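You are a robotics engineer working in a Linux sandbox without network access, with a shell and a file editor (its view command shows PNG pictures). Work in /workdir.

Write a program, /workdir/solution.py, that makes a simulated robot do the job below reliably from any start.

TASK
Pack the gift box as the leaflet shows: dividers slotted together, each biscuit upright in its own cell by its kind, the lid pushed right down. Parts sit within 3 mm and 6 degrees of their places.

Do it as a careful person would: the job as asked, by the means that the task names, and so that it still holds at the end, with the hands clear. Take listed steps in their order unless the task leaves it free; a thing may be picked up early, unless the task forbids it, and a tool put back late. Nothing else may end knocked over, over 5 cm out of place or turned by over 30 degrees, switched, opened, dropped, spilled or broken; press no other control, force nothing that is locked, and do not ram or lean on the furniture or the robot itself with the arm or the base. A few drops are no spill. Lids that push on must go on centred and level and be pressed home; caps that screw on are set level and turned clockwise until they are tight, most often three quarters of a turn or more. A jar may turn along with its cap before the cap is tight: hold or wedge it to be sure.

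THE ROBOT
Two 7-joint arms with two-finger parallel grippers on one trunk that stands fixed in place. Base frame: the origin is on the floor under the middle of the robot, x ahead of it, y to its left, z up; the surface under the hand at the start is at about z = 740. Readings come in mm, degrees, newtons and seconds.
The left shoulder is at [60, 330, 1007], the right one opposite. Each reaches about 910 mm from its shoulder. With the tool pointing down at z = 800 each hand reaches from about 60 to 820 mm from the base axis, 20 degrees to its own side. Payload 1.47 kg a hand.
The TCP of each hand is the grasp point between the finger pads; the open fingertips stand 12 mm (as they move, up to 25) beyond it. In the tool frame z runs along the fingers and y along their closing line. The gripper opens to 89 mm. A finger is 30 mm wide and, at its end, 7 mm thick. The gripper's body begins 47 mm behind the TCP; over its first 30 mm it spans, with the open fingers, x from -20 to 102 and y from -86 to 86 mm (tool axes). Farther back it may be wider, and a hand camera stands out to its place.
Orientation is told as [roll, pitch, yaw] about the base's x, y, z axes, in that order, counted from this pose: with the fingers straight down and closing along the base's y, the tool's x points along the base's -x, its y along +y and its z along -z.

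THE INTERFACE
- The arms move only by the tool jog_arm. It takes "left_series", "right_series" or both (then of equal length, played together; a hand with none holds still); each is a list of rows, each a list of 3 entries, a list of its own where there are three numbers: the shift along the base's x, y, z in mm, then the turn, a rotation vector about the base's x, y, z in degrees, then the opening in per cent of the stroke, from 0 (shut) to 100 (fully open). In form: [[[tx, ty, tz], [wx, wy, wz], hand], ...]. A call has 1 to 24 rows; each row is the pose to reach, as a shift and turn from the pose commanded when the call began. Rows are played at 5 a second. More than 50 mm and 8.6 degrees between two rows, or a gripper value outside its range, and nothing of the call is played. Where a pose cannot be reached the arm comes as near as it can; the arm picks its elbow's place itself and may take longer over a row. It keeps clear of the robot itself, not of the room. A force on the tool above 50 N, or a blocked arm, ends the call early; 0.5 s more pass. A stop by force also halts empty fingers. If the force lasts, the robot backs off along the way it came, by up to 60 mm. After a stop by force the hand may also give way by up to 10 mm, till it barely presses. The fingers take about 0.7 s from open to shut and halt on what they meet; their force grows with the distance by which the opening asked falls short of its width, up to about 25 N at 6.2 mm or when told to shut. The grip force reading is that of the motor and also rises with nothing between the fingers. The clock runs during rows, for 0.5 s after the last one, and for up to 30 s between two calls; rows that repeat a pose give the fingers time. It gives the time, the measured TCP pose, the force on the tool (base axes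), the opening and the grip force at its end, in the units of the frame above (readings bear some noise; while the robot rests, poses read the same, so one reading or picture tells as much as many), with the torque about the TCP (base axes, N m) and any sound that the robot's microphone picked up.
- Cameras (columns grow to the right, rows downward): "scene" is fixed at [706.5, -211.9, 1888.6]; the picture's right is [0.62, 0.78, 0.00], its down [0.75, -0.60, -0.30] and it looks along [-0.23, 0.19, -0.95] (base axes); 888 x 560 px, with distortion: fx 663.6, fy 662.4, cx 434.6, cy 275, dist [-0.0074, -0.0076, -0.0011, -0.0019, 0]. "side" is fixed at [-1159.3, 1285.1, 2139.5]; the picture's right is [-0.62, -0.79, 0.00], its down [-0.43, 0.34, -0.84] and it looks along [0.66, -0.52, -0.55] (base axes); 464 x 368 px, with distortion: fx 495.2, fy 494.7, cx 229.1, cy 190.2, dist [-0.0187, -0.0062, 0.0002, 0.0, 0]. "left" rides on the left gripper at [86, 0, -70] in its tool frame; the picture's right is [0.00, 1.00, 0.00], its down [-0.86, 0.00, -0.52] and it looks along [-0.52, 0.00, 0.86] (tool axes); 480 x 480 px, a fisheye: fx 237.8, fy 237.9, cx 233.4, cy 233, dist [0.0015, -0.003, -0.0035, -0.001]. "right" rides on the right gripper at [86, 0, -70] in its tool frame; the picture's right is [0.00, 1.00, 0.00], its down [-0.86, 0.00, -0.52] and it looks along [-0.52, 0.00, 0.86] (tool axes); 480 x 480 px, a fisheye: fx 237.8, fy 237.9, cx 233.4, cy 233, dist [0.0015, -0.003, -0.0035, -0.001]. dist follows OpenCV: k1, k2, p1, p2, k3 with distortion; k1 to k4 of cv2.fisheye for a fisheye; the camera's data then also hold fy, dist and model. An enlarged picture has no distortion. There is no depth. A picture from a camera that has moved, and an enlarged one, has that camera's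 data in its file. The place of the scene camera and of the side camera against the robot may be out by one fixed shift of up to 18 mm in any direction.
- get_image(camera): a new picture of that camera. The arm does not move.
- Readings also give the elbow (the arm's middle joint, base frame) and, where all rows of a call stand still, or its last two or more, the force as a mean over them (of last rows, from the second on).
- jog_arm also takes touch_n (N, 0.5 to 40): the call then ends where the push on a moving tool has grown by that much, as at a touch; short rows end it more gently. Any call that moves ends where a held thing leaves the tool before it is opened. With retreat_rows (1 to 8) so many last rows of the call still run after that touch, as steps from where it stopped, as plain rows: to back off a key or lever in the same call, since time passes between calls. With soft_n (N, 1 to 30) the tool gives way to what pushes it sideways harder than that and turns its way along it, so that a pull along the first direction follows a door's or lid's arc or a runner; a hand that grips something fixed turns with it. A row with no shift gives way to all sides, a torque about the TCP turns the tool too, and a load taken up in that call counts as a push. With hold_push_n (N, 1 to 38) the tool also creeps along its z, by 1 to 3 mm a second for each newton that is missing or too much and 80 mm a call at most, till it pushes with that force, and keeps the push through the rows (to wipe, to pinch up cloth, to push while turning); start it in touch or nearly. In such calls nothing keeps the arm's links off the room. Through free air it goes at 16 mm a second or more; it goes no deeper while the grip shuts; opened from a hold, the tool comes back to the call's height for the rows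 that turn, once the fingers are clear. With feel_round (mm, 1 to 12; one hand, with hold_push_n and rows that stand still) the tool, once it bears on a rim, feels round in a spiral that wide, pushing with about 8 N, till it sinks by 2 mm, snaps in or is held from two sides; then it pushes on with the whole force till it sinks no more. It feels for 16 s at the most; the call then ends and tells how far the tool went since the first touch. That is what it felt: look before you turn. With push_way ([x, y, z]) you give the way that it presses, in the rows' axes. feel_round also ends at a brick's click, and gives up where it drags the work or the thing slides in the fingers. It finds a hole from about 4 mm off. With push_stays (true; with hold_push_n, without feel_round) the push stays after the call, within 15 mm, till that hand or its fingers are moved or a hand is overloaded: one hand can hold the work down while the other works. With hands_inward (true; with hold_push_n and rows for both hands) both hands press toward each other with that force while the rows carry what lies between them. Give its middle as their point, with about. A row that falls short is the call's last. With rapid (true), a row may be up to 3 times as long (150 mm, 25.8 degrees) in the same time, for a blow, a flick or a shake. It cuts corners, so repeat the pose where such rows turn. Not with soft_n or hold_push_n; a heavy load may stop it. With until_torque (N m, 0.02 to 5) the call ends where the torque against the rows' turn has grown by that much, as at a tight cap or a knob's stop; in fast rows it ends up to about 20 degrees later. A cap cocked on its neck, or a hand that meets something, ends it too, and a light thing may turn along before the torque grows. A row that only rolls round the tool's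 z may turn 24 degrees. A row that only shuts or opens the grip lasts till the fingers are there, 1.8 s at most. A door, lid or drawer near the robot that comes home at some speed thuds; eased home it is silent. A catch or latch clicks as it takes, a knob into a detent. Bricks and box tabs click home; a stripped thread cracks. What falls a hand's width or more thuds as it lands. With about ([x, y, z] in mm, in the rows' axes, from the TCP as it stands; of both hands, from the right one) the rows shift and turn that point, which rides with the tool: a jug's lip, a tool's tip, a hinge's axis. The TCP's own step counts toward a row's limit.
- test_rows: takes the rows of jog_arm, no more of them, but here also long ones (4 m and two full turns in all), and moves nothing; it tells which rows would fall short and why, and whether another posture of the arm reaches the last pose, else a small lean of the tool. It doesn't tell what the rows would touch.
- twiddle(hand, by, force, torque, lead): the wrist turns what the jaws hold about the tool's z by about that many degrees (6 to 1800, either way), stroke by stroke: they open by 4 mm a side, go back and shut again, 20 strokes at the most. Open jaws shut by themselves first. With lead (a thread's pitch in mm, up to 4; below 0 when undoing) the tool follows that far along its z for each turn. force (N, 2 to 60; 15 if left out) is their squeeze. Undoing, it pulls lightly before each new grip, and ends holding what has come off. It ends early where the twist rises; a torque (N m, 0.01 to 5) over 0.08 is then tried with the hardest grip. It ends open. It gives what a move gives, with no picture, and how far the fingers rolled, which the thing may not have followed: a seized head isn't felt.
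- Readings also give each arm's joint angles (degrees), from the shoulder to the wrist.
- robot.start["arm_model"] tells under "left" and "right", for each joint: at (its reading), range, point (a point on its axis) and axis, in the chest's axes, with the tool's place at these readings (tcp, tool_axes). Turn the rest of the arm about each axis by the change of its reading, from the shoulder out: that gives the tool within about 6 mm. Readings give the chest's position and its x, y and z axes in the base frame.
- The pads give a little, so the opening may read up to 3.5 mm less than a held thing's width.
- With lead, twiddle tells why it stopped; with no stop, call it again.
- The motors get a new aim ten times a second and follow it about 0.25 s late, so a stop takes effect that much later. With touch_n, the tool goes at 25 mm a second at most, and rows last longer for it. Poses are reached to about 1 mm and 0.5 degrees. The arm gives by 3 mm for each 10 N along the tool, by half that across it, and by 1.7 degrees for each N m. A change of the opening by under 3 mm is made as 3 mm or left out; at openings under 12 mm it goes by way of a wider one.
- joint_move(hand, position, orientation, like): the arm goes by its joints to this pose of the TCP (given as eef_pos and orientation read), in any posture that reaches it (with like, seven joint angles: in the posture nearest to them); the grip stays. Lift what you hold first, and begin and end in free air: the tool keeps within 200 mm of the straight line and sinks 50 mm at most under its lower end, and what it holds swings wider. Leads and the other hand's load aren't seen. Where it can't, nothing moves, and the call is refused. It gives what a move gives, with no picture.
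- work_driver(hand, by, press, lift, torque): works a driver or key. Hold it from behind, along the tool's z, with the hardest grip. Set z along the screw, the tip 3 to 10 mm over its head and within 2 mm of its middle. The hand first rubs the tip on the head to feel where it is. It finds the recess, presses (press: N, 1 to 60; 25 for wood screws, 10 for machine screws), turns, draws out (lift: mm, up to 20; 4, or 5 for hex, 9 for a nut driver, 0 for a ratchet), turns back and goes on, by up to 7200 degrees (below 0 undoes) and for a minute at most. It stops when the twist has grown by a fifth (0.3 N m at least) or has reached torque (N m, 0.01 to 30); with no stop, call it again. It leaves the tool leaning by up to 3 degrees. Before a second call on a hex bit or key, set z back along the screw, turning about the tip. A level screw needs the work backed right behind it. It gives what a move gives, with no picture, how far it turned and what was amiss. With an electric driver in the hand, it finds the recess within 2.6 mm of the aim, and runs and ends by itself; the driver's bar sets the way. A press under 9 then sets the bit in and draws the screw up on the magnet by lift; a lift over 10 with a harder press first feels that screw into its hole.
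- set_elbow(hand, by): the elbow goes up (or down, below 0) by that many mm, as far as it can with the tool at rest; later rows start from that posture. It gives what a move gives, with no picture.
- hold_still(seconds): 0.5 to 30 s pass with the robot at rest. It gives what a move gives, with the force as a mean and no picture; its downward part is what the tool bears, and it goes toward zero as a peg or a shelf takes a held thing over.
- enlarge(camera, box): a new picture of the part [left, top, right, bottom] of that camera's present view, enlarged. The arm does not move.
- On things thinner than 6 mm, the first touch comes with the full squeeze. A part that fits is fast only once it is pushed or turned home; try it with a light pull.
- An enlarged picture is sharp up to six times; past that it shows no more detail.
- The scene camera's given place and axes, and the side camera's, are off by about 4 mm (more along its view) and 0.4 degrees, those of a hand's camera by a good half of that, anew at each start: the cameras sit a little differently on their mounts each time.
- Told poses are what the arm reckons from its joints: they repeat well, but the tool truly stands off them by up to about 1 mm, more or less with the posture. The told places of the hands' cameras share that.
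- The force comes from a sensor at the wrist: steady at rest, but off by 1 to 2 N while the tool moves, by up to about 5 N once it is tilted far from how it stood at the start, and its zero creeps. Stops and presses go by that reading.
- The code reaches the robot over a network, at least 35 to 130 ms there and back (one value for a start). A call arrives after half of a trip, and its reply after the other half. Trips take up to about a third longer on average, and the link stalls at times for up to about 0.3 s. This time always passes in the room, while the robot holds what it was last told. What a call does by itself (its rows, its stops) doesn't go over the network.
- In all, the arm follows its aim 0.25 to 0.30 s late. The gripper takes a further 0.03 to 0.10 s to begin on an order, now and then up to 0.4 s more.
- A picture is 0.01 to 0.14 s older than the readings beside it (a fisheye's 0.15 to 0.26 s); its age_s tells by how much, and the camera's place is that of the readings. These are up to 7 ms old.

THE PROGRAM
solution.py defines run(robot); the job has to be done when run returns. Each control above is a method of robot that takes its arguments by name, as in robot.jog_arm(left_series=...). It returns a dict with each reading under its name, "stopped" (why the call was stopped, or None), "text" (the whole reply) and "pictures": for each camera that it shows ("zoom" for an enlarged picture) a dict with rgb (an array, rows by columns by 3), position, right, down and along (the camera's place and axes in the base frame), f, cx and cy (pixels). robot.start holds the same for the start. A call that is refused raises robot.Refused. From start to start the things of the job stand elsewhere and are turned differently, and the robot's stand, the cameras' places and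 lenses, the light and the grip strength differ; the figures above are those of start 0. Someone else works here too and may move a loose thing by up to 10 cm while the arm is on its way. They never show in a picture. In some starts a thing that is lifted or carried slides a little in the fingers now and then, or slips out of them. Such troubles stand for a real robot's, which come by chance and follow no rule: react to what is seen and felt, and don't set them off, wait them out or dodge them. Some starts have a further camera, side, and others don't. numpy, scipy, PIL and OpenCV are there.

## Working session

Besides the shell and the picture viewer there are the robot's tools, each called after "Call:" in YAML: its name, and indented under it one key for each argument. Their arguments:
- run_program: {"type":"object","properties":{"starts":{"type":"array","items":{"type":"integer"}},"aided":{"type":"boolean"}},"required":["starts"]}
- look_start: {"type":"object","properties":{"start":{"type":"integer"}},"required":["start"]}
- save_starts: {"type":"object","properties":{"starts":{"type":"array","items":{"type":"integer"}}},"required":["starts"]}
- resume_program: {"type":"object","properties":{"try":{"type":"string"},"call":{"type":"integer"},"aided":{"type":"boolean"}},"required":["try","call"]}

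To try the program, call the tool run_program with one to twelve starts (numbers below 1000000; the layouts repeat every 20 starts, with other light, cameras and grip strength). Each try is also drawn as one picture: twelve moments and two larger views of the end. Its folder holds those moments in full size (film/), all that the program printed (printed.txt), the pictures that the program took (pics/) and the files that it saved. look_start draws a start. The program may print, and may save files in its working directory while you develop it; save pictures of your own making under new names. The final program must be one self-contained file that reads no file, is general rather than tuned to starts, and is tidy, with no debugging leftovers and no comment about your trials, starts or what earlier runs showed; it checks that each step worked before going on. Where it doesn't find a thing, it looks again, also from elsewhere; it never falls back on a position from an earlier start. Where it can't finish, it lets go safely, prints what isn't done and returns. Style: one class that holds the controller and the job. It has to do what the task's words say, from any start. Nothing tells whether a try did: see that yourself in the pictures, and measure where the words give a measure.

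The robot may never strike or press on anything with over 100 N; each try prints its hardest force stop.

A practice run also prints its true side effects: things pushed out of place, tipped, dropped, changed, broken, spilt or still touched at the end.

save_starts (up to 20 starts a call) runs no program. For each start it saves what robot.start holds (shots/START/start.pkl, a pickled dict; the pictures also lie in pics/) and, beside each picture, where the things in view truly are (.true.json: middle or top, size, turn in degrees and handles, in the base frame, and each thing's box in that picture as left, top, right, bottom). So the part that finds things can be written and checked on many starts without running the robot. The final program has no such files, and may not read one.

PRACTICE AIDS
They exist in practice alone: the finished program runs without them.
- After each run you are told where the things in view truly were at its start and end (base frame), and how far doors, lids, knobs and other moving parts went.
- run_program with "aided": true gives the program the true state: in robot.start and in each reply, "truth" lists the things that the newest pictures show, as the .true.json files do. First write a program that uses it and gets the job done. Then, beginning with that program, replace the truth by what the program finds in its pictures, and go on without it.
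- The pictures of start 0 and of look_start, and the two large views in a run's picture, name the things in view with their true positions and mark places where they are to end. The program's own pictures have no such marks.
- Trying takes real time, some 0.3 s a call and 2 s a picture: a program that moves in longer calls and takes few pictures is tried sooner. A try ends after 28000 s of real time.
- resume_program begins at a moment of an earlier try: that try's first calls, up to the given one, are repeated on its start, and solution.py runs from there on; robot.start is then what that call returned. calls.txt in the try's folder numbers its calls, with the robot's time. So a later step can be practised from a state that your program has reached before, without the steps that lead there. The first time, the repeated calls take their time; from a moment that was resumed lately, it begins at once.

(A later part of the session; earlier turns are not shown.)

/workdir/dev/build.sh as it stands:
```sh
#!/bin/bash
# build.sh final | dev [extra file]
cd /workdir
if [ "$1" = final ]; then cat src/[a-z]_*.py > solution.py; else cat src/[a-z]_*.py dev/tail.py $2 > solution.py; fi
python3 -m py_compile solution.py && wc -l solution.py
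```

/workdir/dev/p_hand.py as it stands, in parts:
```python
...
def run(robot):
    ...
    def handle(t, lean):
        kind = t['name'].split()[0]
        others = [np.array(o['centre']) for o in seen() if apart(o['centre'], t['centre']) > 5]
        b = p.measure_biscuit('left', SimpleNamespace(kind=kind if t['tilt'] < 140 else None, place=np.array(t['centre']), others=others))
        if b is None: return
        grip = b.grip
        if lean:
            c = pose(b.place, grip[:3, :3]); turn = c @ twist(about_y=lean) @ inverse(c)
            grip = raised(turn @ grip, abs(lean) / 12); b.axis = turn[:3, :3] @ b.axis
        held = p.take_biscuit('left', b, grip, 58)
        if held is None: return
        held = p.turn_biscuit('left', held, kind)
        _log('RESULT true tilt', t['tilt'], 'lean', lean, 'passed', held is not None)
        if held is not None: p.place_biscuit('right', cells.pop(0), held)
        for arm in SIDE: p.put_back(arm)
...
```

Call:
run_program:
  starts: [6,26,46,66,86,106,126,166,15,35,75,95]
  aided: true

```text
start 6: the program ran to its end; ended at 349 s after 198 calls; force stops 0; side effects: none; picture: runs/039_start6/film.png
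truly, at the start (base frame, mm): gift box middle [503.0, 29.0, 761.0], turned -178.0 degrees; long divider middle [353.0, -212.0, 762.0], turned -92.0 degrees; long divider middle [384.0, -213.0, 762.0], turned -92.0 degrees; short divider middle [415.0, -214.0, 762.0], turned -92.0 degrees; short divider middle [446.0, -215.0, 762.0], turned -92.0 degrees; short divider middle [477.0, -216.0, 762.0], turned -92.0 degrees; chocolate sandwich biscuit middle [349.0, 418.0, 766.0], turned -82.0 degrees; vanilla sandwich biscuit middle [417.0, 322.0, 766.0], turned 85.0 degrees; pistachio sandwich biscuit middle [392.0, 140.0, 756.0], turned -139.0 degrees; chocolate sandwich biscuit middle [474.0, 406.0, 766.0], turned -76.0 degrees; vanilla sandwich biscuit middle [477.0, 340.0, 766.0], turned -178.0 degrees; pistachio sandwich biscuit middle [476.0, 239.0, 766.0], turned -117.0 degrees; pistachio sandwich biscuit middle [543.0, 232.0, 766.0], turned -99.0 degrees; vanilla sandwich biscuit middle [556.0, 314.0, 766.0], turned 48.0 degrees; chocolate sandwich biscuit middle [547.0, 451.0, 766.0], turned -173.0 degrees; pistachio sandwich biscuit middle [647.0, 138.0, 756.0], turned 68.0 degrees
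truly, at the end (base frame, mm): gift box middle [503.0, 29.0, 761.0], turned -178.0 degrees; long divider middle [353.0, -212.0, 762.0], turned -92.0 degrees; long divider middle [384.0, -213.0, 762.0], turned -92.0 degrees; short divider middle [415.0, -214.0, 762.0], turned -92.0 degrees; short divider middle [446.0, -215.0, 762.0], turned -92.0 degrees; short divider middle [477.0, -216.0, 762.0], turned -92.0 degrees; chocolate sandwich biscuit middle [349.0, 418.0, 766.0], turned -82.0 degrees; vanilla sandwich biscuit middle [417.0, 322.0, 766.0], turned 85.0 degrees; pistachio sandwich biscuit middle [581.0, 34.0, 760.0], turned -41.0 degrees; chocolate sandwich biscuit middle [474.0, 406.0, 766.0], turned -76.0 degrees; vanilla sandwich biscuit middle [477.0, 340.0, 766.0], turned -178.0 degrees; pistachio sandwich biscuit middle [526.0, 82.0, 760.0], turned 70.0 degrees; pistachio sandwich biscuit middle [543.0, 232.0, 766.0], turned -99.0 degrees; vanilla sandwich biscuit middle [556.0, 314.0, 766.0], turned 48.0 degrees; chocolate sandwich biscuit middle [553.0, 548.0, 756.0], turned 163.0 degrees; pistachio sandwich biscuit middle [423.0, 25.0, 760.0], turned 80.0 degrees

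start 26: the program ran to its end; ended at 400 s after 220 calls; force stops 0; side effects: none; picture: runs/039_start26/film.png
truly, at the start (base frame, mm): gift box middle [503.0, 29.0, 761.0], turned -178.0 degrees; long divider middle [353.0, -212.0, 762.0], turned -92.0 degrees; long divider middle [384.0, -213.0, 762.0], turned -92.0 degrees; short divider middle [415.0, -214.0, 762.0], turned -92.0 degrees; short divider middle [446.0, -215.0, 762.0], turned -92.0 degrees; short divider middle [477.0, -216.0, 762.0], turned -92.0 degrees; chocolate sandwich biscuit middle [349.0, 418.0, 766.0], turned -82.0 degrees; vanilla sandwich biscuit middle [417.0, 322.0, 766.0], turned 85.0 degrees; pistachio sandwich biscuit middle [392.0, 140.0, 756.0], turned -139.0 degrees; chocolate sandwich biscuit middle [474.0, 406.0, 766.0], turned -76.0 degrees; vanilla sandwich biscuit middle [477.0, 340.0, 766.0], turned -178.0 degrees; pistachio sandwich biscuit middle [476.0, 239.0, 766.0], turned -117.0 degrees; pistachio sandwich biscuit middle [543.0, 232.0, 766.0], turned -99.0 degrees; vanilla sandwich biscuit middle [556.0, 314.0, 766.0], turned 48.0 degrees; chocolate sandwich biscuit middle [547.0, 451.0, 766.0], turned -173.0 degrees; pistachio sandwich biscuit middle [647.0, 138.0, 756.0], turned 68.0 degrees
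truly, at the end (base frame, mm): gift box middle [503.0, 29.0, 761.0], turned -178.0 degrees; long divider middle [353.0, -212.0, 762.0], turned -92.0 degrees; long divider middle [384.0, -213.0, 762.0], turned -92.0 degrees; short divider middle [415.0, -214.0, 762.0], turned -92.0 degrees; short divider middle [446.0, -215.0, 762.0], turned -92.0 degrees; short divider middle [477.0, -216.0, 762.0], turned -92.0 degrees; chocolate sandwich biscuit middle [349.0, 418.0, 766.0], turned -82.0 degrees; vanilla sandwich biscuit middle [417.0, 322.0, 766.0], turned 85.0 degrees; pistachio sandwich biscuit middle [427.0, 26.0, 760.0], turned 134.0 degrees; chocolate sandwich biscuit middle [474.0, 406.0, 766.0], turned -76.0 degrees; vanilla sandwich biscuit middle [477.0, 340.0, 766.0], turned -178.0 degrees; pistachio sandwich biscuit middle [476.0, 239.0, 766.0], turned -117.0 degrees; pistachio sandwich biscuit middle [541.0, 236.0, 766.0], turned 180.0 degrees; vanilla sandwich biscuit middle [529.0, 83.0, 760.0], turned 78.0 degrees; chocolate sandwich biscuit middle [547.0, 451.0, 766.0], turned -173.0 degrees; pistachio sandwich biscuit middle [582.0, 30.0, 760.0], turned 82.0 degrees

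start 46: the program ran to its end; ended at 410 s after 215 calls; force stops 0; side effects: none; picture: runs/039_start46/film.png
truly, at the start (base frame, mm): gift box middle [503.0, 29.0, 761.0], turned -178.0 degrees; long divider middle [353.0, -212.0, 762.0], turned -92.0 degrees; long divider middle [384.0, -213.0, 762.0], turned -92.0 degrees; short divider middle [415.0, -214.0, 762.0], turned -92.0 degrees; short divider middle [446.0, -215.0, 762.0], turned -92.0 degrees; short divider middle [477.0, -216.0, 762.0], turned -92.0 degrees; chocolate sandwich biscuit middle [349.0, 418.0, 766.0], turned -82.0 degrees; vanilla sandwich biscuit middle [417.0, 322.0, 766.0], turned 85.0 degrees; pistachio sandwich biscuit middle [392.0, 140.0, 756.0], turned -139.0 degrees; chocolate sandwich biscuit middle [474.0, 406.0, 766.0], turned -76.0 degrees; vanilla sandwich biscuit middle [477.0, 340.0, 766.0], turned -178.0 degrees; pistachio sandwich biscuit middle [476.0, 239.0, 766.0], turned -117.0 degrees; pistachio sandwich biscuit middle [543.0, 232.0, 766.0], turned -99.0 degrees; vanilla sandwich biscuit middle [556.0, 314.0, 766.0], turned 48.0 degrees; chocolate sandwich biscuit middle [547.0, 451.0, 766.0], turned -173.0 degrees; pistachio sandwich biscuit middle [647.0, 138.0, 756.0], turned 68.0 degrees
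truly, at the end (base frame, mm): gift box middle [503.0, 29.0, 761.0], turned -178.0 degrees; long divider middle [353.0, -212.0, 762.0], turned -92.0 degrees; long divider middle [384.0, -213.0, 762.0], turned -92.0 degrees; short divider middle [415.0, -214.0, 762.0], turned -92.0 degrees; short divider middle [446.0, -215.0, 762.0], turned -92.0 degrees; short divider middle [477.0, -216.0, 762.0], turned -92.0 degrees; chocolate sandwich biscuit middle [349.0, 418.0, 766.0], turned -82.0 degrees; vanilla sandwich biscuit middle [417.0, 322.0, 766.0], turned 85.0 degrees; pistachio sandwich biscuit middle [425.0, 22.0, 760.0], turned 136.0 degrees; chocolate sandwich biscuit middle [474.0, 406.0, 766.0], turned -76.0 degrees; vanilla sandwich biscuit middle [477.0, 340.0, 766.0], turned -178.0 degrees; pistachio sandwich biscuit middle [476.0, 239.0, 766.0], turned -117.0 degrees; pistachio sandwich biscuit middle [543.0, 232.0, 766.0], turned -99.0 degrees; vanilla sandwich biscuit middle [556.0, 314.0, 766.0], turned 48.0 degrees; chocolate sandwich biscuit middle [532.0, 83.0, 760.0], turned -163.0 degrees; pistachio sandwich biscuit middle [582.0, 30.0, 760.0], turned -72.0 degrees

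start 66: the program ran to its end; ended at 437 s after 242 calls; force stops 0; side effects: none; picture: runs/039_start66/film.png
truly, at the start (base frame, mm): gift box middle [503.0, 29.0, 761.0], turned -178.0 degrees; long divider middle [353.0, -212.0, 762.0], turned -92.0 degrees; long divider middle [384.0, -213.0, 762.0], turned -92.0 degrees; short divider middle [415.0, -214.0, 762.0], turned -92.0 degrees; short divider middle [446.0, -215.0, 762.0], turned -92.0 degrees; short divider middle [477.0, -216.0, 762.0], turned -92.0 degrees; chocolate sandwich biscuit middle [349.0, 418.0, 766.0], turned -82.0 degrees; vanilla sandwich biscuit middle [417.0, 322.0, 766.0], turned 85.0 degrees; pistachio sandwich biscuit middle [392.0, 140.0, 756.0], turned -139.0 degrees; chocolate sandwich biscuit middle [474.0, 406.0, 766.0], turned -76.0 degrees; vanilla sandwich biscuit middle [477.0, 340.0, 766.0], turned -178.0 degrees; pistachio sandwich biscuit middle [476.0, 239.0, 766.0], turned -117.0 degrees; pistachio sandwich biscuit middle [543.0, 232.0, 766.0], turned -99.0 degrees; vanilla sandwich biscuit middle [556.0, 314.0, 766.0], turned 48.0 degrees; chocolate sandwich biscuit middle [547.0, 451.0, 766.0], turned -173.0 degrees; pistachio sandwich biscuit middle [647.0, 138.0, 756.0], turned 68.0 degrees
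truly, at the end (base frame, mm): gift box middle [503.0, 29.0, 761.0], turned -178.0 degrees; long divider middle [353.0, -212.0, 762.0], turned -92.0 degrees; long divider middle [384.0, -213.0, 762.0], turned -92.0 degrees; short divider middle [415.0, -214.0, 762.0], turned -92.0 degrees; short divider middle [446.0, -215.0, 762.0], turned -92.0 degrees; short divider middle [477.0, -216.0, 762.0], turned -92.0 degrees; chocolate sandwich biscuit middle [349.0, 418.0, 766.0], turned -82.0 degrees; vanilla sandwich biscuit middle [417.0, 322.0, 766.0], turned 85.0 degrees; pistachio sandwich biscuit middle [582.0, 31.0, 760.0], turned -44.0 degrees; chocolate sandwich biscuit middle [475.0, 411.0, 766.0], turned -78.0 degrees; vanilla sandwich biscuit middle [479.0, -24.0, 760.0], turned 17.0 degrees; pistachio sandwich biscuit middle [528.0, 82.0, 760.0], turned -163.0 degrees; pistachio sandwich biscuit middle [603.0, 262.0, 766.0], turned -103.0 degrees; vanilla sandwich biscuit middle [556.0, 314.0, 766.0], turned 48.0 degrees; chocolate sandwich biscuit middle [547.0, 451.0, 766.0], turned -173.0 degrees; pistachio sandwich biscuit middle [425.0, 25.0, 760.0], turned -97.0 degrees

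start 86: the program ran to its end; ended at 447 s after 247 calls; force stops 0; side effects: none; picture: runs/039_start86/film.png
truly, at the start (base frame, mm): gift box middle [503.0, 29.0, 761.0], turned -178.0 degrees; long divider middle [353.0, -212.0, 762.0], turned -92.0 degrees; long divider middle [384.0, -213.0, 762.0], turned -92.0 degrees; short divider middle [415.0, -214.0, 762.0], turned -92.0 degrees; short divider middle [446.0, -215.0, 762.0], turned -92.0 degrees; short divider middle [477.0, -216.0, 762.0], turned -92.0 degrees; chocolate sandwich biscuit middle [349.0, 418.0, 766.0], turned -82.0 degrees; vanilla sandwich biscuit middle [417.0, 322.0, 766.0], turned 85.0 degrees; pistachio sandwich biscuit middle [392.0, 140.0, 756.0], turned -139.0 degrees; chocolate sandwich biscuit middle [474.0, 406.0, 766.0], turned -76.0 degrees; vanilla sandwich biscuit middle [477.0, 340.0, 766.0], turned -178.0 degrees; pistachio sandwich biscuit middle [476.0, 239.0, 766.0], turned -117.0 degrees; pistachio sandwich biscuit middle [543.0, 232.0, 766.0], turned -99.0 degrees; vanilla sandwich biscuit middle [556.0, 314.0, 766.0], turned 48.0 degrees; chocolate sandwich biscuit middle [547.0, 451.0, 766.0], turned -173.0 degrees; pistachio sandwich biscuit middle [647.0, 138.0, 756.0], turned 68.0 degrees
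truly, at the end (base frame, mm): gift box middle [503.0, 29.0, 761.0], turned -178.0 degrees; long divider middle [353.0, -212.0, 762.0], turned -92.0 degrees; long divider middle [384.0, -213.0, 762.0], turned -92.0 degrees; short divider middle [415.0, -214.0, 762.0], turned -92.0 degrees; short divider middle [446.0, -215.0, 762.0], turned -92.0 degrees; short divider middle [477.0, -216.0, 762.0], turned -92.0 degrees; chocolate sandwich biscuit middle [349.0, 418.0, 766.0], turned -82.0 degrees; vanilla sandwich biscuit middle [417.0, 322.0, 766.0], turned 85.0 degrees; pistachio sandwich biscuit middle [583.0, 34.0, 760.0], turned -42.0 degrees; chocolate sandwich biscuit middle [475.0, -24.0, 760.0], turned -107.0 degrees; vanilla sandwich biscuit middle [477.0, 340.0, 766.0], turned -178.0 degrees; pistachio sandwich biscuit middle [527.0, 84.0, 760.0], turned 168.0 degrees; pistachio sandwich biscuit middle [543.0, 232.0, 766.0], turned -99.0 degrees; vanilla sandwich biscuit middle [556.0, 314.0, 766.0], turned 48.0 degrees; chocolate sandwich biscuit middle [547.0, 451.0, 766.0], turned -173.0 degrees; pistachio sandwich biscuit middle [427.0, 28.0, 760.0], turned -98.0 degrees

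start 106: the program ran to its end; ended at 459 s after 244 calls; force stops 0; side effects: none; picture: runs/039_start106/film.png
truly, at the start (base frame, mm): gift box middle [503.0, 29.0, 761.0], turned -178.0 degrees; long divider middle [353.0, -212.0, 762.0], turned -92.0 degrees; long divider middle [384.0, -213.0, 762.0], turned -92.0 degrees; short divider middle [415.0, -214.0, 762.0], turned -92.0 degrees; short divider middle [446.0, -215.0, 762.0], turned -92.0 degrees; short divider middle [477.0, -216.0, 762.0], turned -92.0 degrees; chocolate sandwich biscuit middle [349.0, 418.0, 766.0], turned -82.0 degrees; vanilla sandwich biscuit middle [417.0, 322.0, 766.0], turned 85.0 degrees; pistachio sandwich biscuit middle [392.0, 140.0, 756.0], turned -139.0 degrees; chocolate sandwich biscuit middle [474.0, 406.0, 766.0], turned -76.0 degrees; vanilla sandwich biscuit middle [477.0, 340.0, 766.0], turned -178.0 degrees; pistachio sandwich biscuit middle [476.0, 239.0, 766.0], turned -117.0 degrees; pistachio sandwich biscuit middle [543.0, 232.0, 766.0], turned -99.0 degrees; vanilla sandwich biscuit middle [556.0, 314.0, 766.0], turned 48.0 degrees; chocolate sandwich biscuit middle [547.0, 451.0, 766.0], turned -173.0 degrees; pistachio sandwich biscuit middle [647.0, 138.0, 756.0], turned 68.0 degrees
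truly, at the end (base frame, mm): gift box middle [503.0, 29.0, 761.0], turned -178.0 degrees; long divider middle [353.0, -212.0, 762.0], turned -92.0 degrees; long divider middle [384.0, -213.0, 762.0], turned -92.0 degrees; short divider middle [415.0, -214.0, 762.0], turned -92.0 degrees; short divider middle [446.0, -215.0, 762.0], turned -92.0 degrees; short divider middle [477.0, -216.0, 762.0], turned -92.0 degrees; chocolate sandwich biscuit middle [349.0, 418.0, 766.0], turned -82.0 degrees; vanilla sandwich biscuit middle [417.0, 322.0, 766.0], turned 85.0 degrees; pistachio sandwich biscuit middle [582.0, 30.0, 760.0], turned 136.0 degrees; chocolate sandwich biscuit middle [473.0, 408.0, 766.0], turned -75.0 degrees; vanilla sandwich biscuit middle [479.0, -23.0, 760.0], turned -14.0 degrees; pistachio sandwich biscuit middle [526.0, 83.0, 760.0], turned 64.0 degrees; pistachio sandwich biscuit middle [543.0, 232.0, 766.0], turned -99.0 degrees; vanilla sandwich biscuit middle [556.0, 314.0, 766.0], turned 48.0 degrees; chocolate sandwich biscuit middle [547.0, 451.0, 766.0], turned -173.0 degrees; pistachio sandwich biscuit middle [426.0, 28.0, 760.0], turned 78.0 degrees

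start 126: the program ran to its end; ended at 387 s after 213 calls; force stops 0; side effects: none; picture: runs/039_start126/film.png
truly, at the start (base frame, mm): gift box middle [503.0, 29.0, 761.0], turned -178.0 degrees; long divider middle [353.0, -212.0, 762.0], turned -92.0 degrees; long divider middle [384.0, -213.0, 762.0], turned -92.0 degrees; short divider middle [415.0, -214.0, 762.0], turned -92.0 degrees; short divider middle [446.0, -215.0, 762.0], turned -92.0 degrees; short divider middle [477.0, -216.0, 762.0], turned -92.0 degrees; chocolate sandwich biscuit middle [349.0, 418.0, 766.0], turned -82.0 degrees; vanilla sandwich biscuit middle [417.0, 322.0, 766.0], turned 85.0 degrees; pistachio sandwich biscuit middle [392.0, 140.0, 756.0], turned -139.0 degrees; chocolate sandwich biscuit middle [474.0, 406.0, 766.0], turned -76.0 degrees; vanilla sandwich biscuit middle [477.0, 340.0, 766.0], turned -178.0 degrees; pistachio sandwich biscuit middle [476.0, 239.0, 766.0], turned -117.0 degrees; pistachio sandwich biscuit middle [543.0, 232.0, 766.0], turned -99.0 degrees; vanilla sandwich biscuit middle [556.0, 314.0, 766.0], turned 48.0 degrees; chocolate sandwich biscuit middle [547.0, 451.0, 766.0], turned -173.0 degrees; pistachio sandwich biscuit middle [647.0, 138.0, 756.0], turned 68.0 degrees
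truly, at the end (base frame, mm): gift box middle [503.0, 29.0, 761.0], turned -178.0 degrees; long divider middle [353.0, -212.0, 762.0], turned -92.0 degrees; long divider middle [384.0, -213.0, 762.0], turned -92.0 degrees; short divider middle [415.0, -214.0, 762.0], turned -92.0 degrees; short divider middle [446.0, -215.0, 762.0], turned -92.0 degrees; short divider middle [477.0, -216.0, 762.0], turned -92.0 degrees; chocolate sandwich biscuit middle [349.0, 418.0, 766.0], turned -82.0 degrees; vanilla sandwich biscuit middle [417.0, 322.0, 766.0], turned 85.0 degrees; pistachio sandwich biscuit middle [424.0, 21.0, 760.0], turned 134.0 degrees; chocolate sandwich biscuit middle [523.0, 83.0, 760.0], turned 32.0 degrees; vanilla sandwich biscuit middle [477.0, 340.0, 766.0], turned -178.0 degrees; pistachio sandwich biscuit middle [476.0, 239.0, 766.0], turned -117.0 degrees; pistachio sandwich biscuit middle [543.0, 232.0, 766.0], turned -99.0 degrees; vanilla sandwich biscuit middle [556.0, 314.0, 766.0], turned 48.0 degrees; chocolate sandwich biscuit middle [537.0, 499.0, 759.0], turned -160.0 degrees; pistachio sandwich biscuit middle [581.0, 31.0, 760.0], turned 110.0 degrees

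start 166: the program ran to its end; ended at 444 s after 248 calls; force stops 0; side effects: none; picture: runs/039_start166/film.png
truly, at the start (base frame, mm): gift box middle [503.0, 29.0, 761.0], turned -178.0 degrees; long divider middle [353.0, -212.0, 762.0], turned -92.0 degrees; long divider middle [384.0, -213.0, 762.0], turned -92.0 degrees; short divider middle [415.0, -214.0, 762.0], turned -92.0 degrees; short divider middle [446.0, -215.0, 762.0], turned -92.0 degrees; short divider middle [477.0, -216.0, 762.0], turned -92.0 degrees; chocolate sandwich biscuit middle [349.0, 418.0, 766.0], turned -82.0 degrees; vanilla sandwich biscuit middle [417.0, 322.0, 766.0], turned 85.0 degrees; pistachio sandwich biscuit middle [392.0, 140.0, 756.0], turned -139.0 degrees; chocolate sandwich biscuit middle [474.0, 406.0, 766.0], turned -76.0 degrees; vanilla sandwich biscuit middle [477.0, 340.0, 766.0], turned -178.0 degrees; pistachio sandwich biscuit middle [476.0, 239.0, 766.0], turned -117.0 degrees; pistachio sandwich biscuit middle [543.0, 232.0, 766.0], turned -99.0 degrees; vanilla sandwich biscuit middle [556.0, 314.0, 766.0], turned 48.0 degrees; chocolate sandwich biscuit middle [547.0, 451.0, 766.0], turned -173.0 degrees; pistachio sandwich biscuit middle [647.0, 138.0, 756.0], turned 68.0 degrees
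truly, at the end (base frame, mm): gift box middle [503.0, 29.0, 761.0], turned -178.0 degrees; long divider middle [353.0, -212.0, 762.0], turned -92.0 degrees; long divider middle [384.0, -213.0, 762.0], turned -92.0 degrees; short divider middle [415.0, -214.0, 762.0], turned -92.0 degrees; short divider middle [446.0, -215.0, 762.0], turned -92.0 degrees; short divider middle [477.0, -216.0, 762.0], turned -92.0 degrees; chocolate sandwich biscuit middle [349.0, 418.0, 766.0], turned -82.0 degrees; vanilla sandwich biscuit middle [417.0, 322.0, 766.0], turned 85.0 degrees; pistachio sandwich biscuit middle [582.0, 28.0, 760.0], turned 137.0 degrees; chocolate sandwich biscuit middle [477.0, -23.0, 760.0], turned -103.0 degrees; vanilla sandwich biscuit middle [529.0, 82.0, 760.0], turned 139.0 degrees; pistachio sandwich biscuit middle [476.0, 239.0, 766.0], turned -117.0 degrees; pistachio sandwich biscuit middle [543.0, 232.0, 766.0], turned -99.0 degrees; vanilla sandwich biscuit middle [556.0, 314.0, 766.0], turned 48.0 degrees; chocolate sandwich biscuit middle [547.0, 451.0, 766.0], turned -173.0 degrees; pistachio sandwich biscuit middle [424.0, 24.0, 760.0], turned 78.0 degrees

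start 15: the program ran to its end; ended at 358 s after 199 calls; force stops 0; side effects: none; picture: runs/039_start15/film.png
truly, at the start (base frame, mm): gift box middle [537.0, -21.0, 761.0], turned -110.0 degrees; long divider middle [291.0, -335.0, 762.0], turned -85.0 degrees; long divider middle [321.0, -332.0, 762.0], turned -85.0 degrees; short divider middle [352.0, -329.0, 762.0], turned -85.0 degrees; short divider middle [383.0, -327.0, 762.0], turned -85.0 degrees; short divider middle [414.0, -324.0, 762.0], turned -85.0 degrees; chocolate sandwich biscuit middle [303.0, 401.0, 766.0], turned -111.0 degrees; vanilla sandwich biscuit middle [319.0, 255.0, 766.0], turned -26.0 degrees; pistachio sandwich biscuit middle [298.0, 137.0, 761.0], turned -19.0 degrees; chocolate sandwich biscuit middle [413.0, 373.0, 766.0], turned 157.0 degrees; vanilla sandwich biscuit middle [410.0, 288.0, 766.0], turned -180.0 degrees; pistachio sandwich biscuit middle [381.0, 164.0, 766.0], turned -50.0 degrees; pistachio sandwich biscuit middle [467.0, 195.0, 766.0], turned -113.0 degrees; vanilla sandwich biscuit middle [486.0, 286.0, 766.0], turned -111.0 degrees; chocolate sandwich biscuit middle [488.0, 485.0, 756.0], turned -165.0 degrees; pistachio sandwich biscuit middle [588.0, 179.0, 766.0], turned 40.0 degrees
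truly, at the end (base frame, mm): gift box middle [537.0, -21.0, 761.0], turned -110.0 degrees; long divider middle [291.0, -335.0, 762.0], turned -85.0 degrees; long divider middle [321.0, -332.0, 762.0], turned -85.0 degrees; short divider middle [352.0, -329.0, 762.0], turned -85.0 degrees; short divider middle [383.0, -327.0, 762.0], turned -85.0 degrees; short divider middle [414.0, -324.0, 762.0], turned -85.0 degrees; chocolate sandwich biscuit middle [303.0, 401.0, 766.0], turned -111.0 degrees; vanilla sandwich biscuit middle [319.0, 255.0, 766.0], turned -26.0 degrees; pistachio sandwich biscuit middle [298.0, 137.0, 761.0], turned -18.0 degrees; chocolate sandwich biscuit middle [413.0, 373.0, 766.0], turned 157.0 degrees; vanilla sandwich biscuit middle [410.0, 288.0, 766.0], turned -180.0 degrees; pistachio sandwich biscuit middle [381.0, 164.0, 766.0], turned -50.0 degrees; pistachio sandwich biscuit middle [511.0, -95.0, 760.0], turned -52.0 degrees; vanilla sandwich biscuit middle [486.0, 286.0, 766.0], turned -111.0 degrees; chocolate sandwich biscuit middle [563.0, 55.0, 760.0], turned -102.0 degrees; pistachio sandwich biscuit middle [497.0, 21.0, 760.0], turned 14.0 degrees

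start 35: the program ran to its end; ended at 346 s after 198 calls; force stops 0; side effects: none; picture: runs/039_start35/film.png
truly, at the start (base frame, mm): gift box middle [537.0, -21.0, 761.0], turned -110.0 degrees; long divider middle [290.0, -335.0, 762.0], turned -85.0 degrees; long divider middle [321.0, -332.0, 762.0], turned -85.0 degrees; short divider middle [352.0, -329.0, 762.0], turned -85.0 degrees; short divider middle [383.0, -327.0, 762.0], turned -85.0 degrees; short divider middle [414.0, -324.0, 762.0], turned -85.0 degrees; chocolate sandwich biscuit middle [304.0, 401.0, 766.0], turned -111.0 degrees; vanilla sandwich biscuit middle [319.0, 255.0, 766.0], turned -26.0 degrees; pistachio sandwich biscuit middle [298.0, 137.0, 761.0], turned -19.0 degrees; chocolate sandwich biscuit middle [413.0, 373.0, 766.0], turned 157.0 degrees; vanilla sandwich biscuit middle [410.0, 288.0, 766.0], turned -180.0 degrees; pistachio sandwich biscuit middle [381.0, 164.0, 766.0], turned -50.0 degrees; pistachio sandwich biscuit middle [467.0, 195.0, 766.0], turned -113.0 degrees; vanilla sandwich biscuit middle [486.0, 286.0, 766.0], turned -111.0 degrees; chocolate sandwich biscuit middle [488.0, 484.0, 756.0], turned -165.0 degrees; pistachio sandwich biscuit middle [588.0, 179.0, 766.0], turned 40.0 degrees
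truly, at the end (base frame, mm): gift box middle [537.0, -21.0, 761.0], turned -110.0 degrees; long divider middle [290.0, -335.0, 762.0], turned -85.0 degrees; long divider middle [321.0, -332.0, 762.0], turned -85.0 degrees; short divider middle [352.0, -329.0, 762.0], turned -85.0 degrees; short divider middle [383.0, -327.0, 762.0], turned -85.0 degrees; short divider middle [414.0, -324.0, 762.0], turned -85.0 degrees; chocolate sandwich biscuit middle [304.0, 401.0, 766.0], turned -111.0 degrees; vanilla sandwich biscuit middle [319.0, 255.0, 766.0], turned -26.0 degrees; pistachio sandwich biscuit middle [298.0, 137.0, 761.0], turned -18.0 degrees; chocolate sandwich biscuit middle [413.0, 373.0, 766.0], turned 157.0 degrees; vanilla sandwich biscuit middle [410.0, 288.0, 766.0], turned -180.0 degrees; pistachio sandwich biscuit middle [381.0, 164.0, 766.0], turned -50.0 degrees; pistachio sandwich biscuit middle [418.0, 208.0, 766.0], turned -118.0 degrees; vanilla sandwich biscuit middle [497.0, 21.0, 760.0], turned -156.0 degrees; chocolate sandwich biscuit middle [568.0, 53.0, 760.0], turned -102.0 degrees; pistachio sandwich biscuit middle [509.0, -92.0, 760.0], turned -125.0 degrees

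start 75: the program ran to its end; ended at 346 s after 201 calls; force stops 0; side effects: none; picture: runs/039_start75/film.png
truly, at the start (base frame, mm): gift box middle [537.0, -21.0, 761.0], turned -110.0 degrees; long divider middle [290.0, -335.0, 762.0], turned -85.0 degrees; long divider middle [321.0, -332.0, 762.0], turned -85.0 degrees; short divider middle [352.0, -329.0, 762.0], turned -85.0 degrees; short divider middle [383.0, -327.0, 762.0], turned -85.0 degrees; short divider middle [414.0, -324.0, 762.0], turned -85.0 degrees; chocolate sandwich biscuit middle [304.0, 401.0, 766.0], turned -111.0 degrees; vanilla sandwich biscuit middle [319.0, 255.0, 766.0], turned -26.0 degrees; pistachio sandwich biscuit middle [298.0, 137.0, 761.0], turned -19.0 degrees; chocolate sandwich biscuit middle [413.0, 373.0, 766.0], turned 157.0 degrees; vanilla sandwich biscuit middle [410.0, 288.0, 766.0], turned -180.0 degrees; pistachio sandwich biscuit middle [381.0, 164.0, 766.0], turned -50.0 degrees; pistachio sandwich biscuit middle [467.0, 195.0, 766.0], turned -113.0 degrees; vanilla sandwich biscuit middle [486.0, 286.0, 766.0], turned -111.0 degrees; chocolate sandwich biscuit middle [488.0, 484.0, 756.0], turned -165.0 degrees; pistachio sandwich biscuit middle [588.0, 179.0, 766.0], turned 40.0 degrees
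truly, at the end (base frame, mm): gift box middle [537.0, -21.0, 761.0], turned -110.0 degrees; long divider middle [291.0, -334.0, 762.0], turned -85.0 degrees; long divider middle [321.0, -332.0, 762.0], turned -85.0 degrees; short divider middle [352.0, -329.0, 762.0], turned -85.0 degrees; short divider middle [383.0, -326.0, 762.0], turned -85.0 degrees; short divider middle [414.0, -323.0, 762.0], turned -85.0 degrees; chocolate sandwich biscuit middle [304.0, 401.0, 766.0], turned -111.0 degrees; vanilla sandwich biscuit middle [319.0, 255.0, 766.0], turned -26.0 degrees; pistachio sandwich biscuit middle [298.0, 137.0, 761.0], turned -18.0 degrees; chocolate sandwich biscuit middle [413.0, 373.0, 766.0], turned 157.0 degrees; vanilla sandwich biscuit middle [410.0, 288.0, 766.0], turned -180.0 degrees; pistachio sandwich biscuit middle [381.0, 164.0, 766.0], turned -50.0 degrees; pistachio sandwich biscuit middle [467.0, 195.0, 766.0], turned -113.0 degrees; vanilla sandwich biscuit middle [500.0, 23.0, 760.0], turned -6.0 degrees; chocolate sandwich biscuit middle [559.0, 55.0, 760.0], turned -102.0 degrees; pistachio sandwich biscuit middle [510.0, -93.0, 760.0], turned -119.0 degrees

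start 95: the program ran to its end; ended at 349 s after 201 calls; force stops 0; side effects: none; picture: runs/039_start95/film.png
truly, at the start (base frame, mm): gift box middle [537.0, -21.0, 761.0], turned -110.0 degrees; long divider middle [290.0, -335.0, 762.0], turned -85.0 degrees; long divider middle [321.0, -332.0, 762.0], turned -85.0 degrees; short divider middle [352.0, -329.0, 762.0], turned -85.0 degrees; short divider middle [383.0, -327.0, 762.0], turned -85.0 degrees; short divider middle [414.0, -324.0, 762.0], turned -85.0 degrees; chocolate sandwich biscuit middle [304.0, 401.0, 766.0], turned -111.0 degrees; vanilla sandwich biscuit middle [319.0, 255.0, 766.0], turned -26.0 degrees; pistachio sandwich biscuit middle [298.0, 137.0, 761.0], turned -19.0 degrees; chocolate sandwich biscuit middle [413.0, 373.0, 766.0], turned 157.0 degrees; vanilla sandwich biscuit middle [410.0, 288.0, 766.0], turned -180.0 degrees; pistachio sandwich biscuit middle [381.0, 164.0, 766.0], turned -50.0 degrees; pistachio sandwich biscuit middle [467.0, 195.0, 766.0], turned -113.0 degrees; vanilla sandwich biscuit middle [486.0, 286.0, 766.0], turned -111.0 degrees; chocolate sandwich biscuit middle [488.0, 484.0, 756.0], turned -165.0 degrees; pistachio sandwich biscuit middle [588.0, 179.0, 766.0], turned 40.0 degrees
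truly, at the end (base frame, mm): gift box middle [537.0, -21.0, 761.0], turned -110.0 degrees; long divider middle [290.0, -335.0, 762.0], turned -85.0 degrees; long divider middle [321.0, -332.0, 762.0], turned -85.0 degrees; short divider middle [352.0, -329.0, 762.0], turned -85.0 degrees; short divider middle [383.0, -327.0, 762.0], turned -85.0 degrees; short divider middle [414.0, -324.0, 762.0], turned -85.0 degrees; chocolate sandwich biscuit middle [304.0, 401.0, 766.0], turned -111.0 degrees; vanilla sandwich biscuit middle [319.0, 255.0, 766.0], turned -26.0 degrees; pistachio sandwich biscuit middle [298.0, 137.0, 761.0], turned -18.0 degrees; chocolate sandwich biscuit middle [413.0, 373.0, 766.0], turned 157.0 degrees; vanilla sandwich biscuit middle [410.0, 288.0, 766.0], turned -180.0 degrees; pistachio sandwich biscuit middle [381.0, 164.0, 766.0], turned -50.0 degrees; pistachio sandwich biscuit middle [510.0, -94.0, 760.0], turned -35.0 degrees; vanilla sandwich biscuit middle [497.0, 20.0, 760.0], turned 120.0 degrees; chocolate sandwich biscuit middle [562.0, 54.0, 760.0], turned -100.0 degrees; pistachio sandwich biscuit middle [588.0, 179.0, 766.0], turned 40.0 degrees
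```

```bash
cd /workdir; for d in runs/039_start*; do echo $d $(grep -c "lift_elbow = False" $d/log.txt) unwinds $(grep -c "> unwind" $d/log.txt) oor $(grep -c "out of reach" $d/log.txt); grep -E "RESULT|right.*HELD|left the tool" $d/log.txt | sed -E 's/look v.*HELD/HELD/; s/call.*(left the tool).*/SLIP/' | cut -c1-100 | paste -sd' ' | sed 's/RESULT true tilt/\n   R/g; s/  */ /g' ; done
```

```text
runs/039_start106 0 unwinds 2 oor 1
 122.8 
 R 180 lean -20 passed True 125.9 HELD pistachio [-0.2 0.2 22.1] yaw -41.0 tilt 2 F 9.2 201.8 
 R 180 lean 35 passed True 205.0 HELD pistachio [-1.7 0. 22.3] yaw 72.5 tilt 3 F 7.1 311.7 
 R 180 lean 0 passed True 313.8 HELD pistachio [-0.4 -0.3 21.6] yaw -28.3 tilt 1 F 10.6 447.1 
 R 180 lean 0 passed True 448.9 HELD vanilla s [ 0.2 0.1 21.5] yaw 79.9 tilt 0 F 8.6
runs/039_start126 0 unwinds 2 oor 3
 140.1 
 R 180 lean 35 passed True 143.1 HELD pistachio [-0.5 -0.4 20. ] yaw -77.2 tilt 1 F 9.8 246.3 
 R 180 lean 0 passed True 249.6 HELD pistachio [-0.3 0.3 20.2] yaw -41.7 tilt 3 F 9.9 330.0 SLIP 374.3 
 R 180 lean 0 passed True 376.5 HELD chocolate [-0.1 -0.4 18.7] yaw -59.0 tilt 4 F 12.7
runs/039_start15 0 unwinds 2 oor 0
 126.5 
 R 180 lean -20 passed True 128.7 HELD chocolate [ 1.6 -0.5 21.3] yaw 6.2 tilt 2 F 7.9 236.4 
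 R 180 lean 0 passed True 238.3 HELD pistachio [ 1. -0.1 21.7] yaw 58.5 tilt 0 F 7.2 344.6 
 R 180 lean 0 passed True 347.3 HELD pistachio [ 0.3 0.8 20.5] yaw 32.7 tilt 1 F 8.0
runs/039_start166 0 unwinds 2 oor 0
 122.1 
 R 180 lean 20 passed True 125.2 HELD pistachio [ 1.1 -0.6 20.4] yaw -43.0 tilt 3 F 5.1 201.6 
 R 180 lean -20 passed True 204.6 HELD pistachio [-1.5 0. 21.9] yaw 73.6 tilt 2 F 10.1 307.2 
 R 180 lean 0 passed True 309.3 HELD vanilla s [-0.3 0.1 21.7] yaw 43.0 tilt 1 F 5.3 432.1 
 R 180 lean 0 passed True 433.9 HELD chocolate [ 0.6 -0.2 20.5] yaw -18.3 tilt 4 F 4.7
runs/039_start26 0 unwinds 2 oor 0
 85.4 SLIP 158.5 
 R 180 lean -35 passed True 161.6 HELD pistachio [-0. 0.8 21.2] yaw 82.7 tilt 2 F 5.5 271.3 
 R 180 lean 0 passed True 274.4 HELD pistachio [ 0.6 -0.2 21.9] yaw -51.0 tilt 1 F 5.9 302.9 SLIP 386.6 
 R 180 lean 0 passed True 388.9 HELD vanilla s [-0.2 0.4 20.4] yaw -19.2 tilt 0 F 6.2
runs/039_start35 0 unwinds 2 oor 0
 121.9 
 R 180 lean -35 passed True 124.1 HELD chocolate [ 1.9 0.3 19.6] yaw 5.4 tilt 10 F 7.6 227.8 
 R 180 lean 0 passed True 229.7 HELD pistachio [ 0.1 0.4 19.8] yaw -16.6 tilt 2 F 5.7 333.7 
 R 180 lean 0 passed True 336.3 HELD vanilla s [-0.4 -0.5 19.5] yaw 44.5 tilt 0 F 5.4
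runs/039_start46 0 unwinds 2 oor 0
 147.6 
 R 180 lean 35 passed True 150.9 HELD pistachio [-0.7 0.6 22.3] yaw -77.5 tilt 1 F 5.3 255.7 
 R 180 lean 0 passed True 258.7 HELD pistachio [-1.1 0.2 19.7] yaw -41.8 tilt 1 F 6.0 397.4 
 R 134 lean 0 passed True 399.7 HELD chocolate [ 0.9 -1. 19.8] yaw -75.6 tilt 4 F 11.3
runs/039_start6 0 unwinds 2 oor 0
 124.4 
 R 180 lean 35 passed True 127.4 HELD pistachio [-2.4 -0.7 22.8] yaw -45.7 tilt 0 F 6.2 202.2 
 R 180 lean 20 passed True 205.4 HELD pistachio [-0. -0.1 20.8] yaw 81.7 tilt 1 F 8.1 336.4 
 R 180 lean 0 passed True 338.6 HELD pistachio [-0.3 -0.4 20.6] yaw -23.6 tilt 2 F 8.9
runs/039_start66 0 unwinds 2 oor 0
 120.1 
 R 180 lean 20 passed True 123.2 HELD pistachio [ 0.6 -0.2 21.3] yaw -41.8 tilt 1 F 8.2 194.0 
 R 180 lean -20 passed True 197.0 HELD pistachio [-0.3 0.2 22.6] yaw 82.9 tilt 3 F 8.8 302.5 
 R 180 lean 0 passed True 304.6 HELD pistachio [-0.4 0.3 20.8] yaw -71.1 tilt 2 F 8.8 424.9 
 R 180 lean 0 passed True 426.7 HELD vanilla s [-0.5 0.3 21.6] yaw -72.2 tilt 2 F 7.2
runs/039_start75 0 unwinds 2 oor 0
 122.3 
 R 180 lean 35 passed True 124.3 HELD chocolate [ 0.3 -0.3 20.2] yaw 6.9 tilt 3 F 8.4 225.8 
 R 180 lean 0 passed True 227.8 HELD pistachio [ 0.6 0.3 20.1] yaw -7.1 tilt 0 F 7.8 333.0 
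 R 134 lean 0 passed True 335.8 HELD vanilla s [ 0.4 -0.7 20.1] yaw 10.2 tilt 5 F 6.7
runs/039_start86 0 unwinds 2 oor 0
 119.9 
 R 180 lean -20 passed True 123.0 HELD pistachio [-1.3 -0.2 19.8] yaw -40.7 tilt 0 F 6.3 197.0 
 R 180 lean -35 passed True 200.3 HELD pistachio [-1.1 1. 21.4] yaw 81.8 tilt 3 F 5.7 315.0 
 R 134 lean 0 passed True 317.2 HELD pistachio [-0.8 -0.2 20.9] yaw 74.8 tilt 5 F 6.2 435.6 
 R 180 lean 0 passed True 437.4 HELD chocolate [ 1. 0. 19.7] yaw -19.3 tilt 2 F 6.0
runs/039_start95 0 unwinds 2 oor 0
 119.4 
 R 180 lean -20 passed True 121.4 HELD chocolate [ 1. 0.4 20.8] yaw 6.4 tilt 1 F 8.6 232.8 
 R 134 lean 0 passed True 234.6 HELD pistachio [ 1.1 0.5 21.7] yaw 75.5 tilt 1 F 7.1 334.8 
 R 180 lean 0 passed True 338.4 HELD vanilla s [-0.3 -0. 21. ] yaw -38.4 tilt 5 F 8.6
```

```bash
cd /workdir; dev/build.sh final; python3 dev/names.py | grep -v "unused local"; awk 'length>130{print FILENAME": "FNR": "length}' solution.py; cp -r src /tmp/src_v11; cp solution.py /tmp/solution_v11.py
```

```text
1575 solution.py
longest line 130
```

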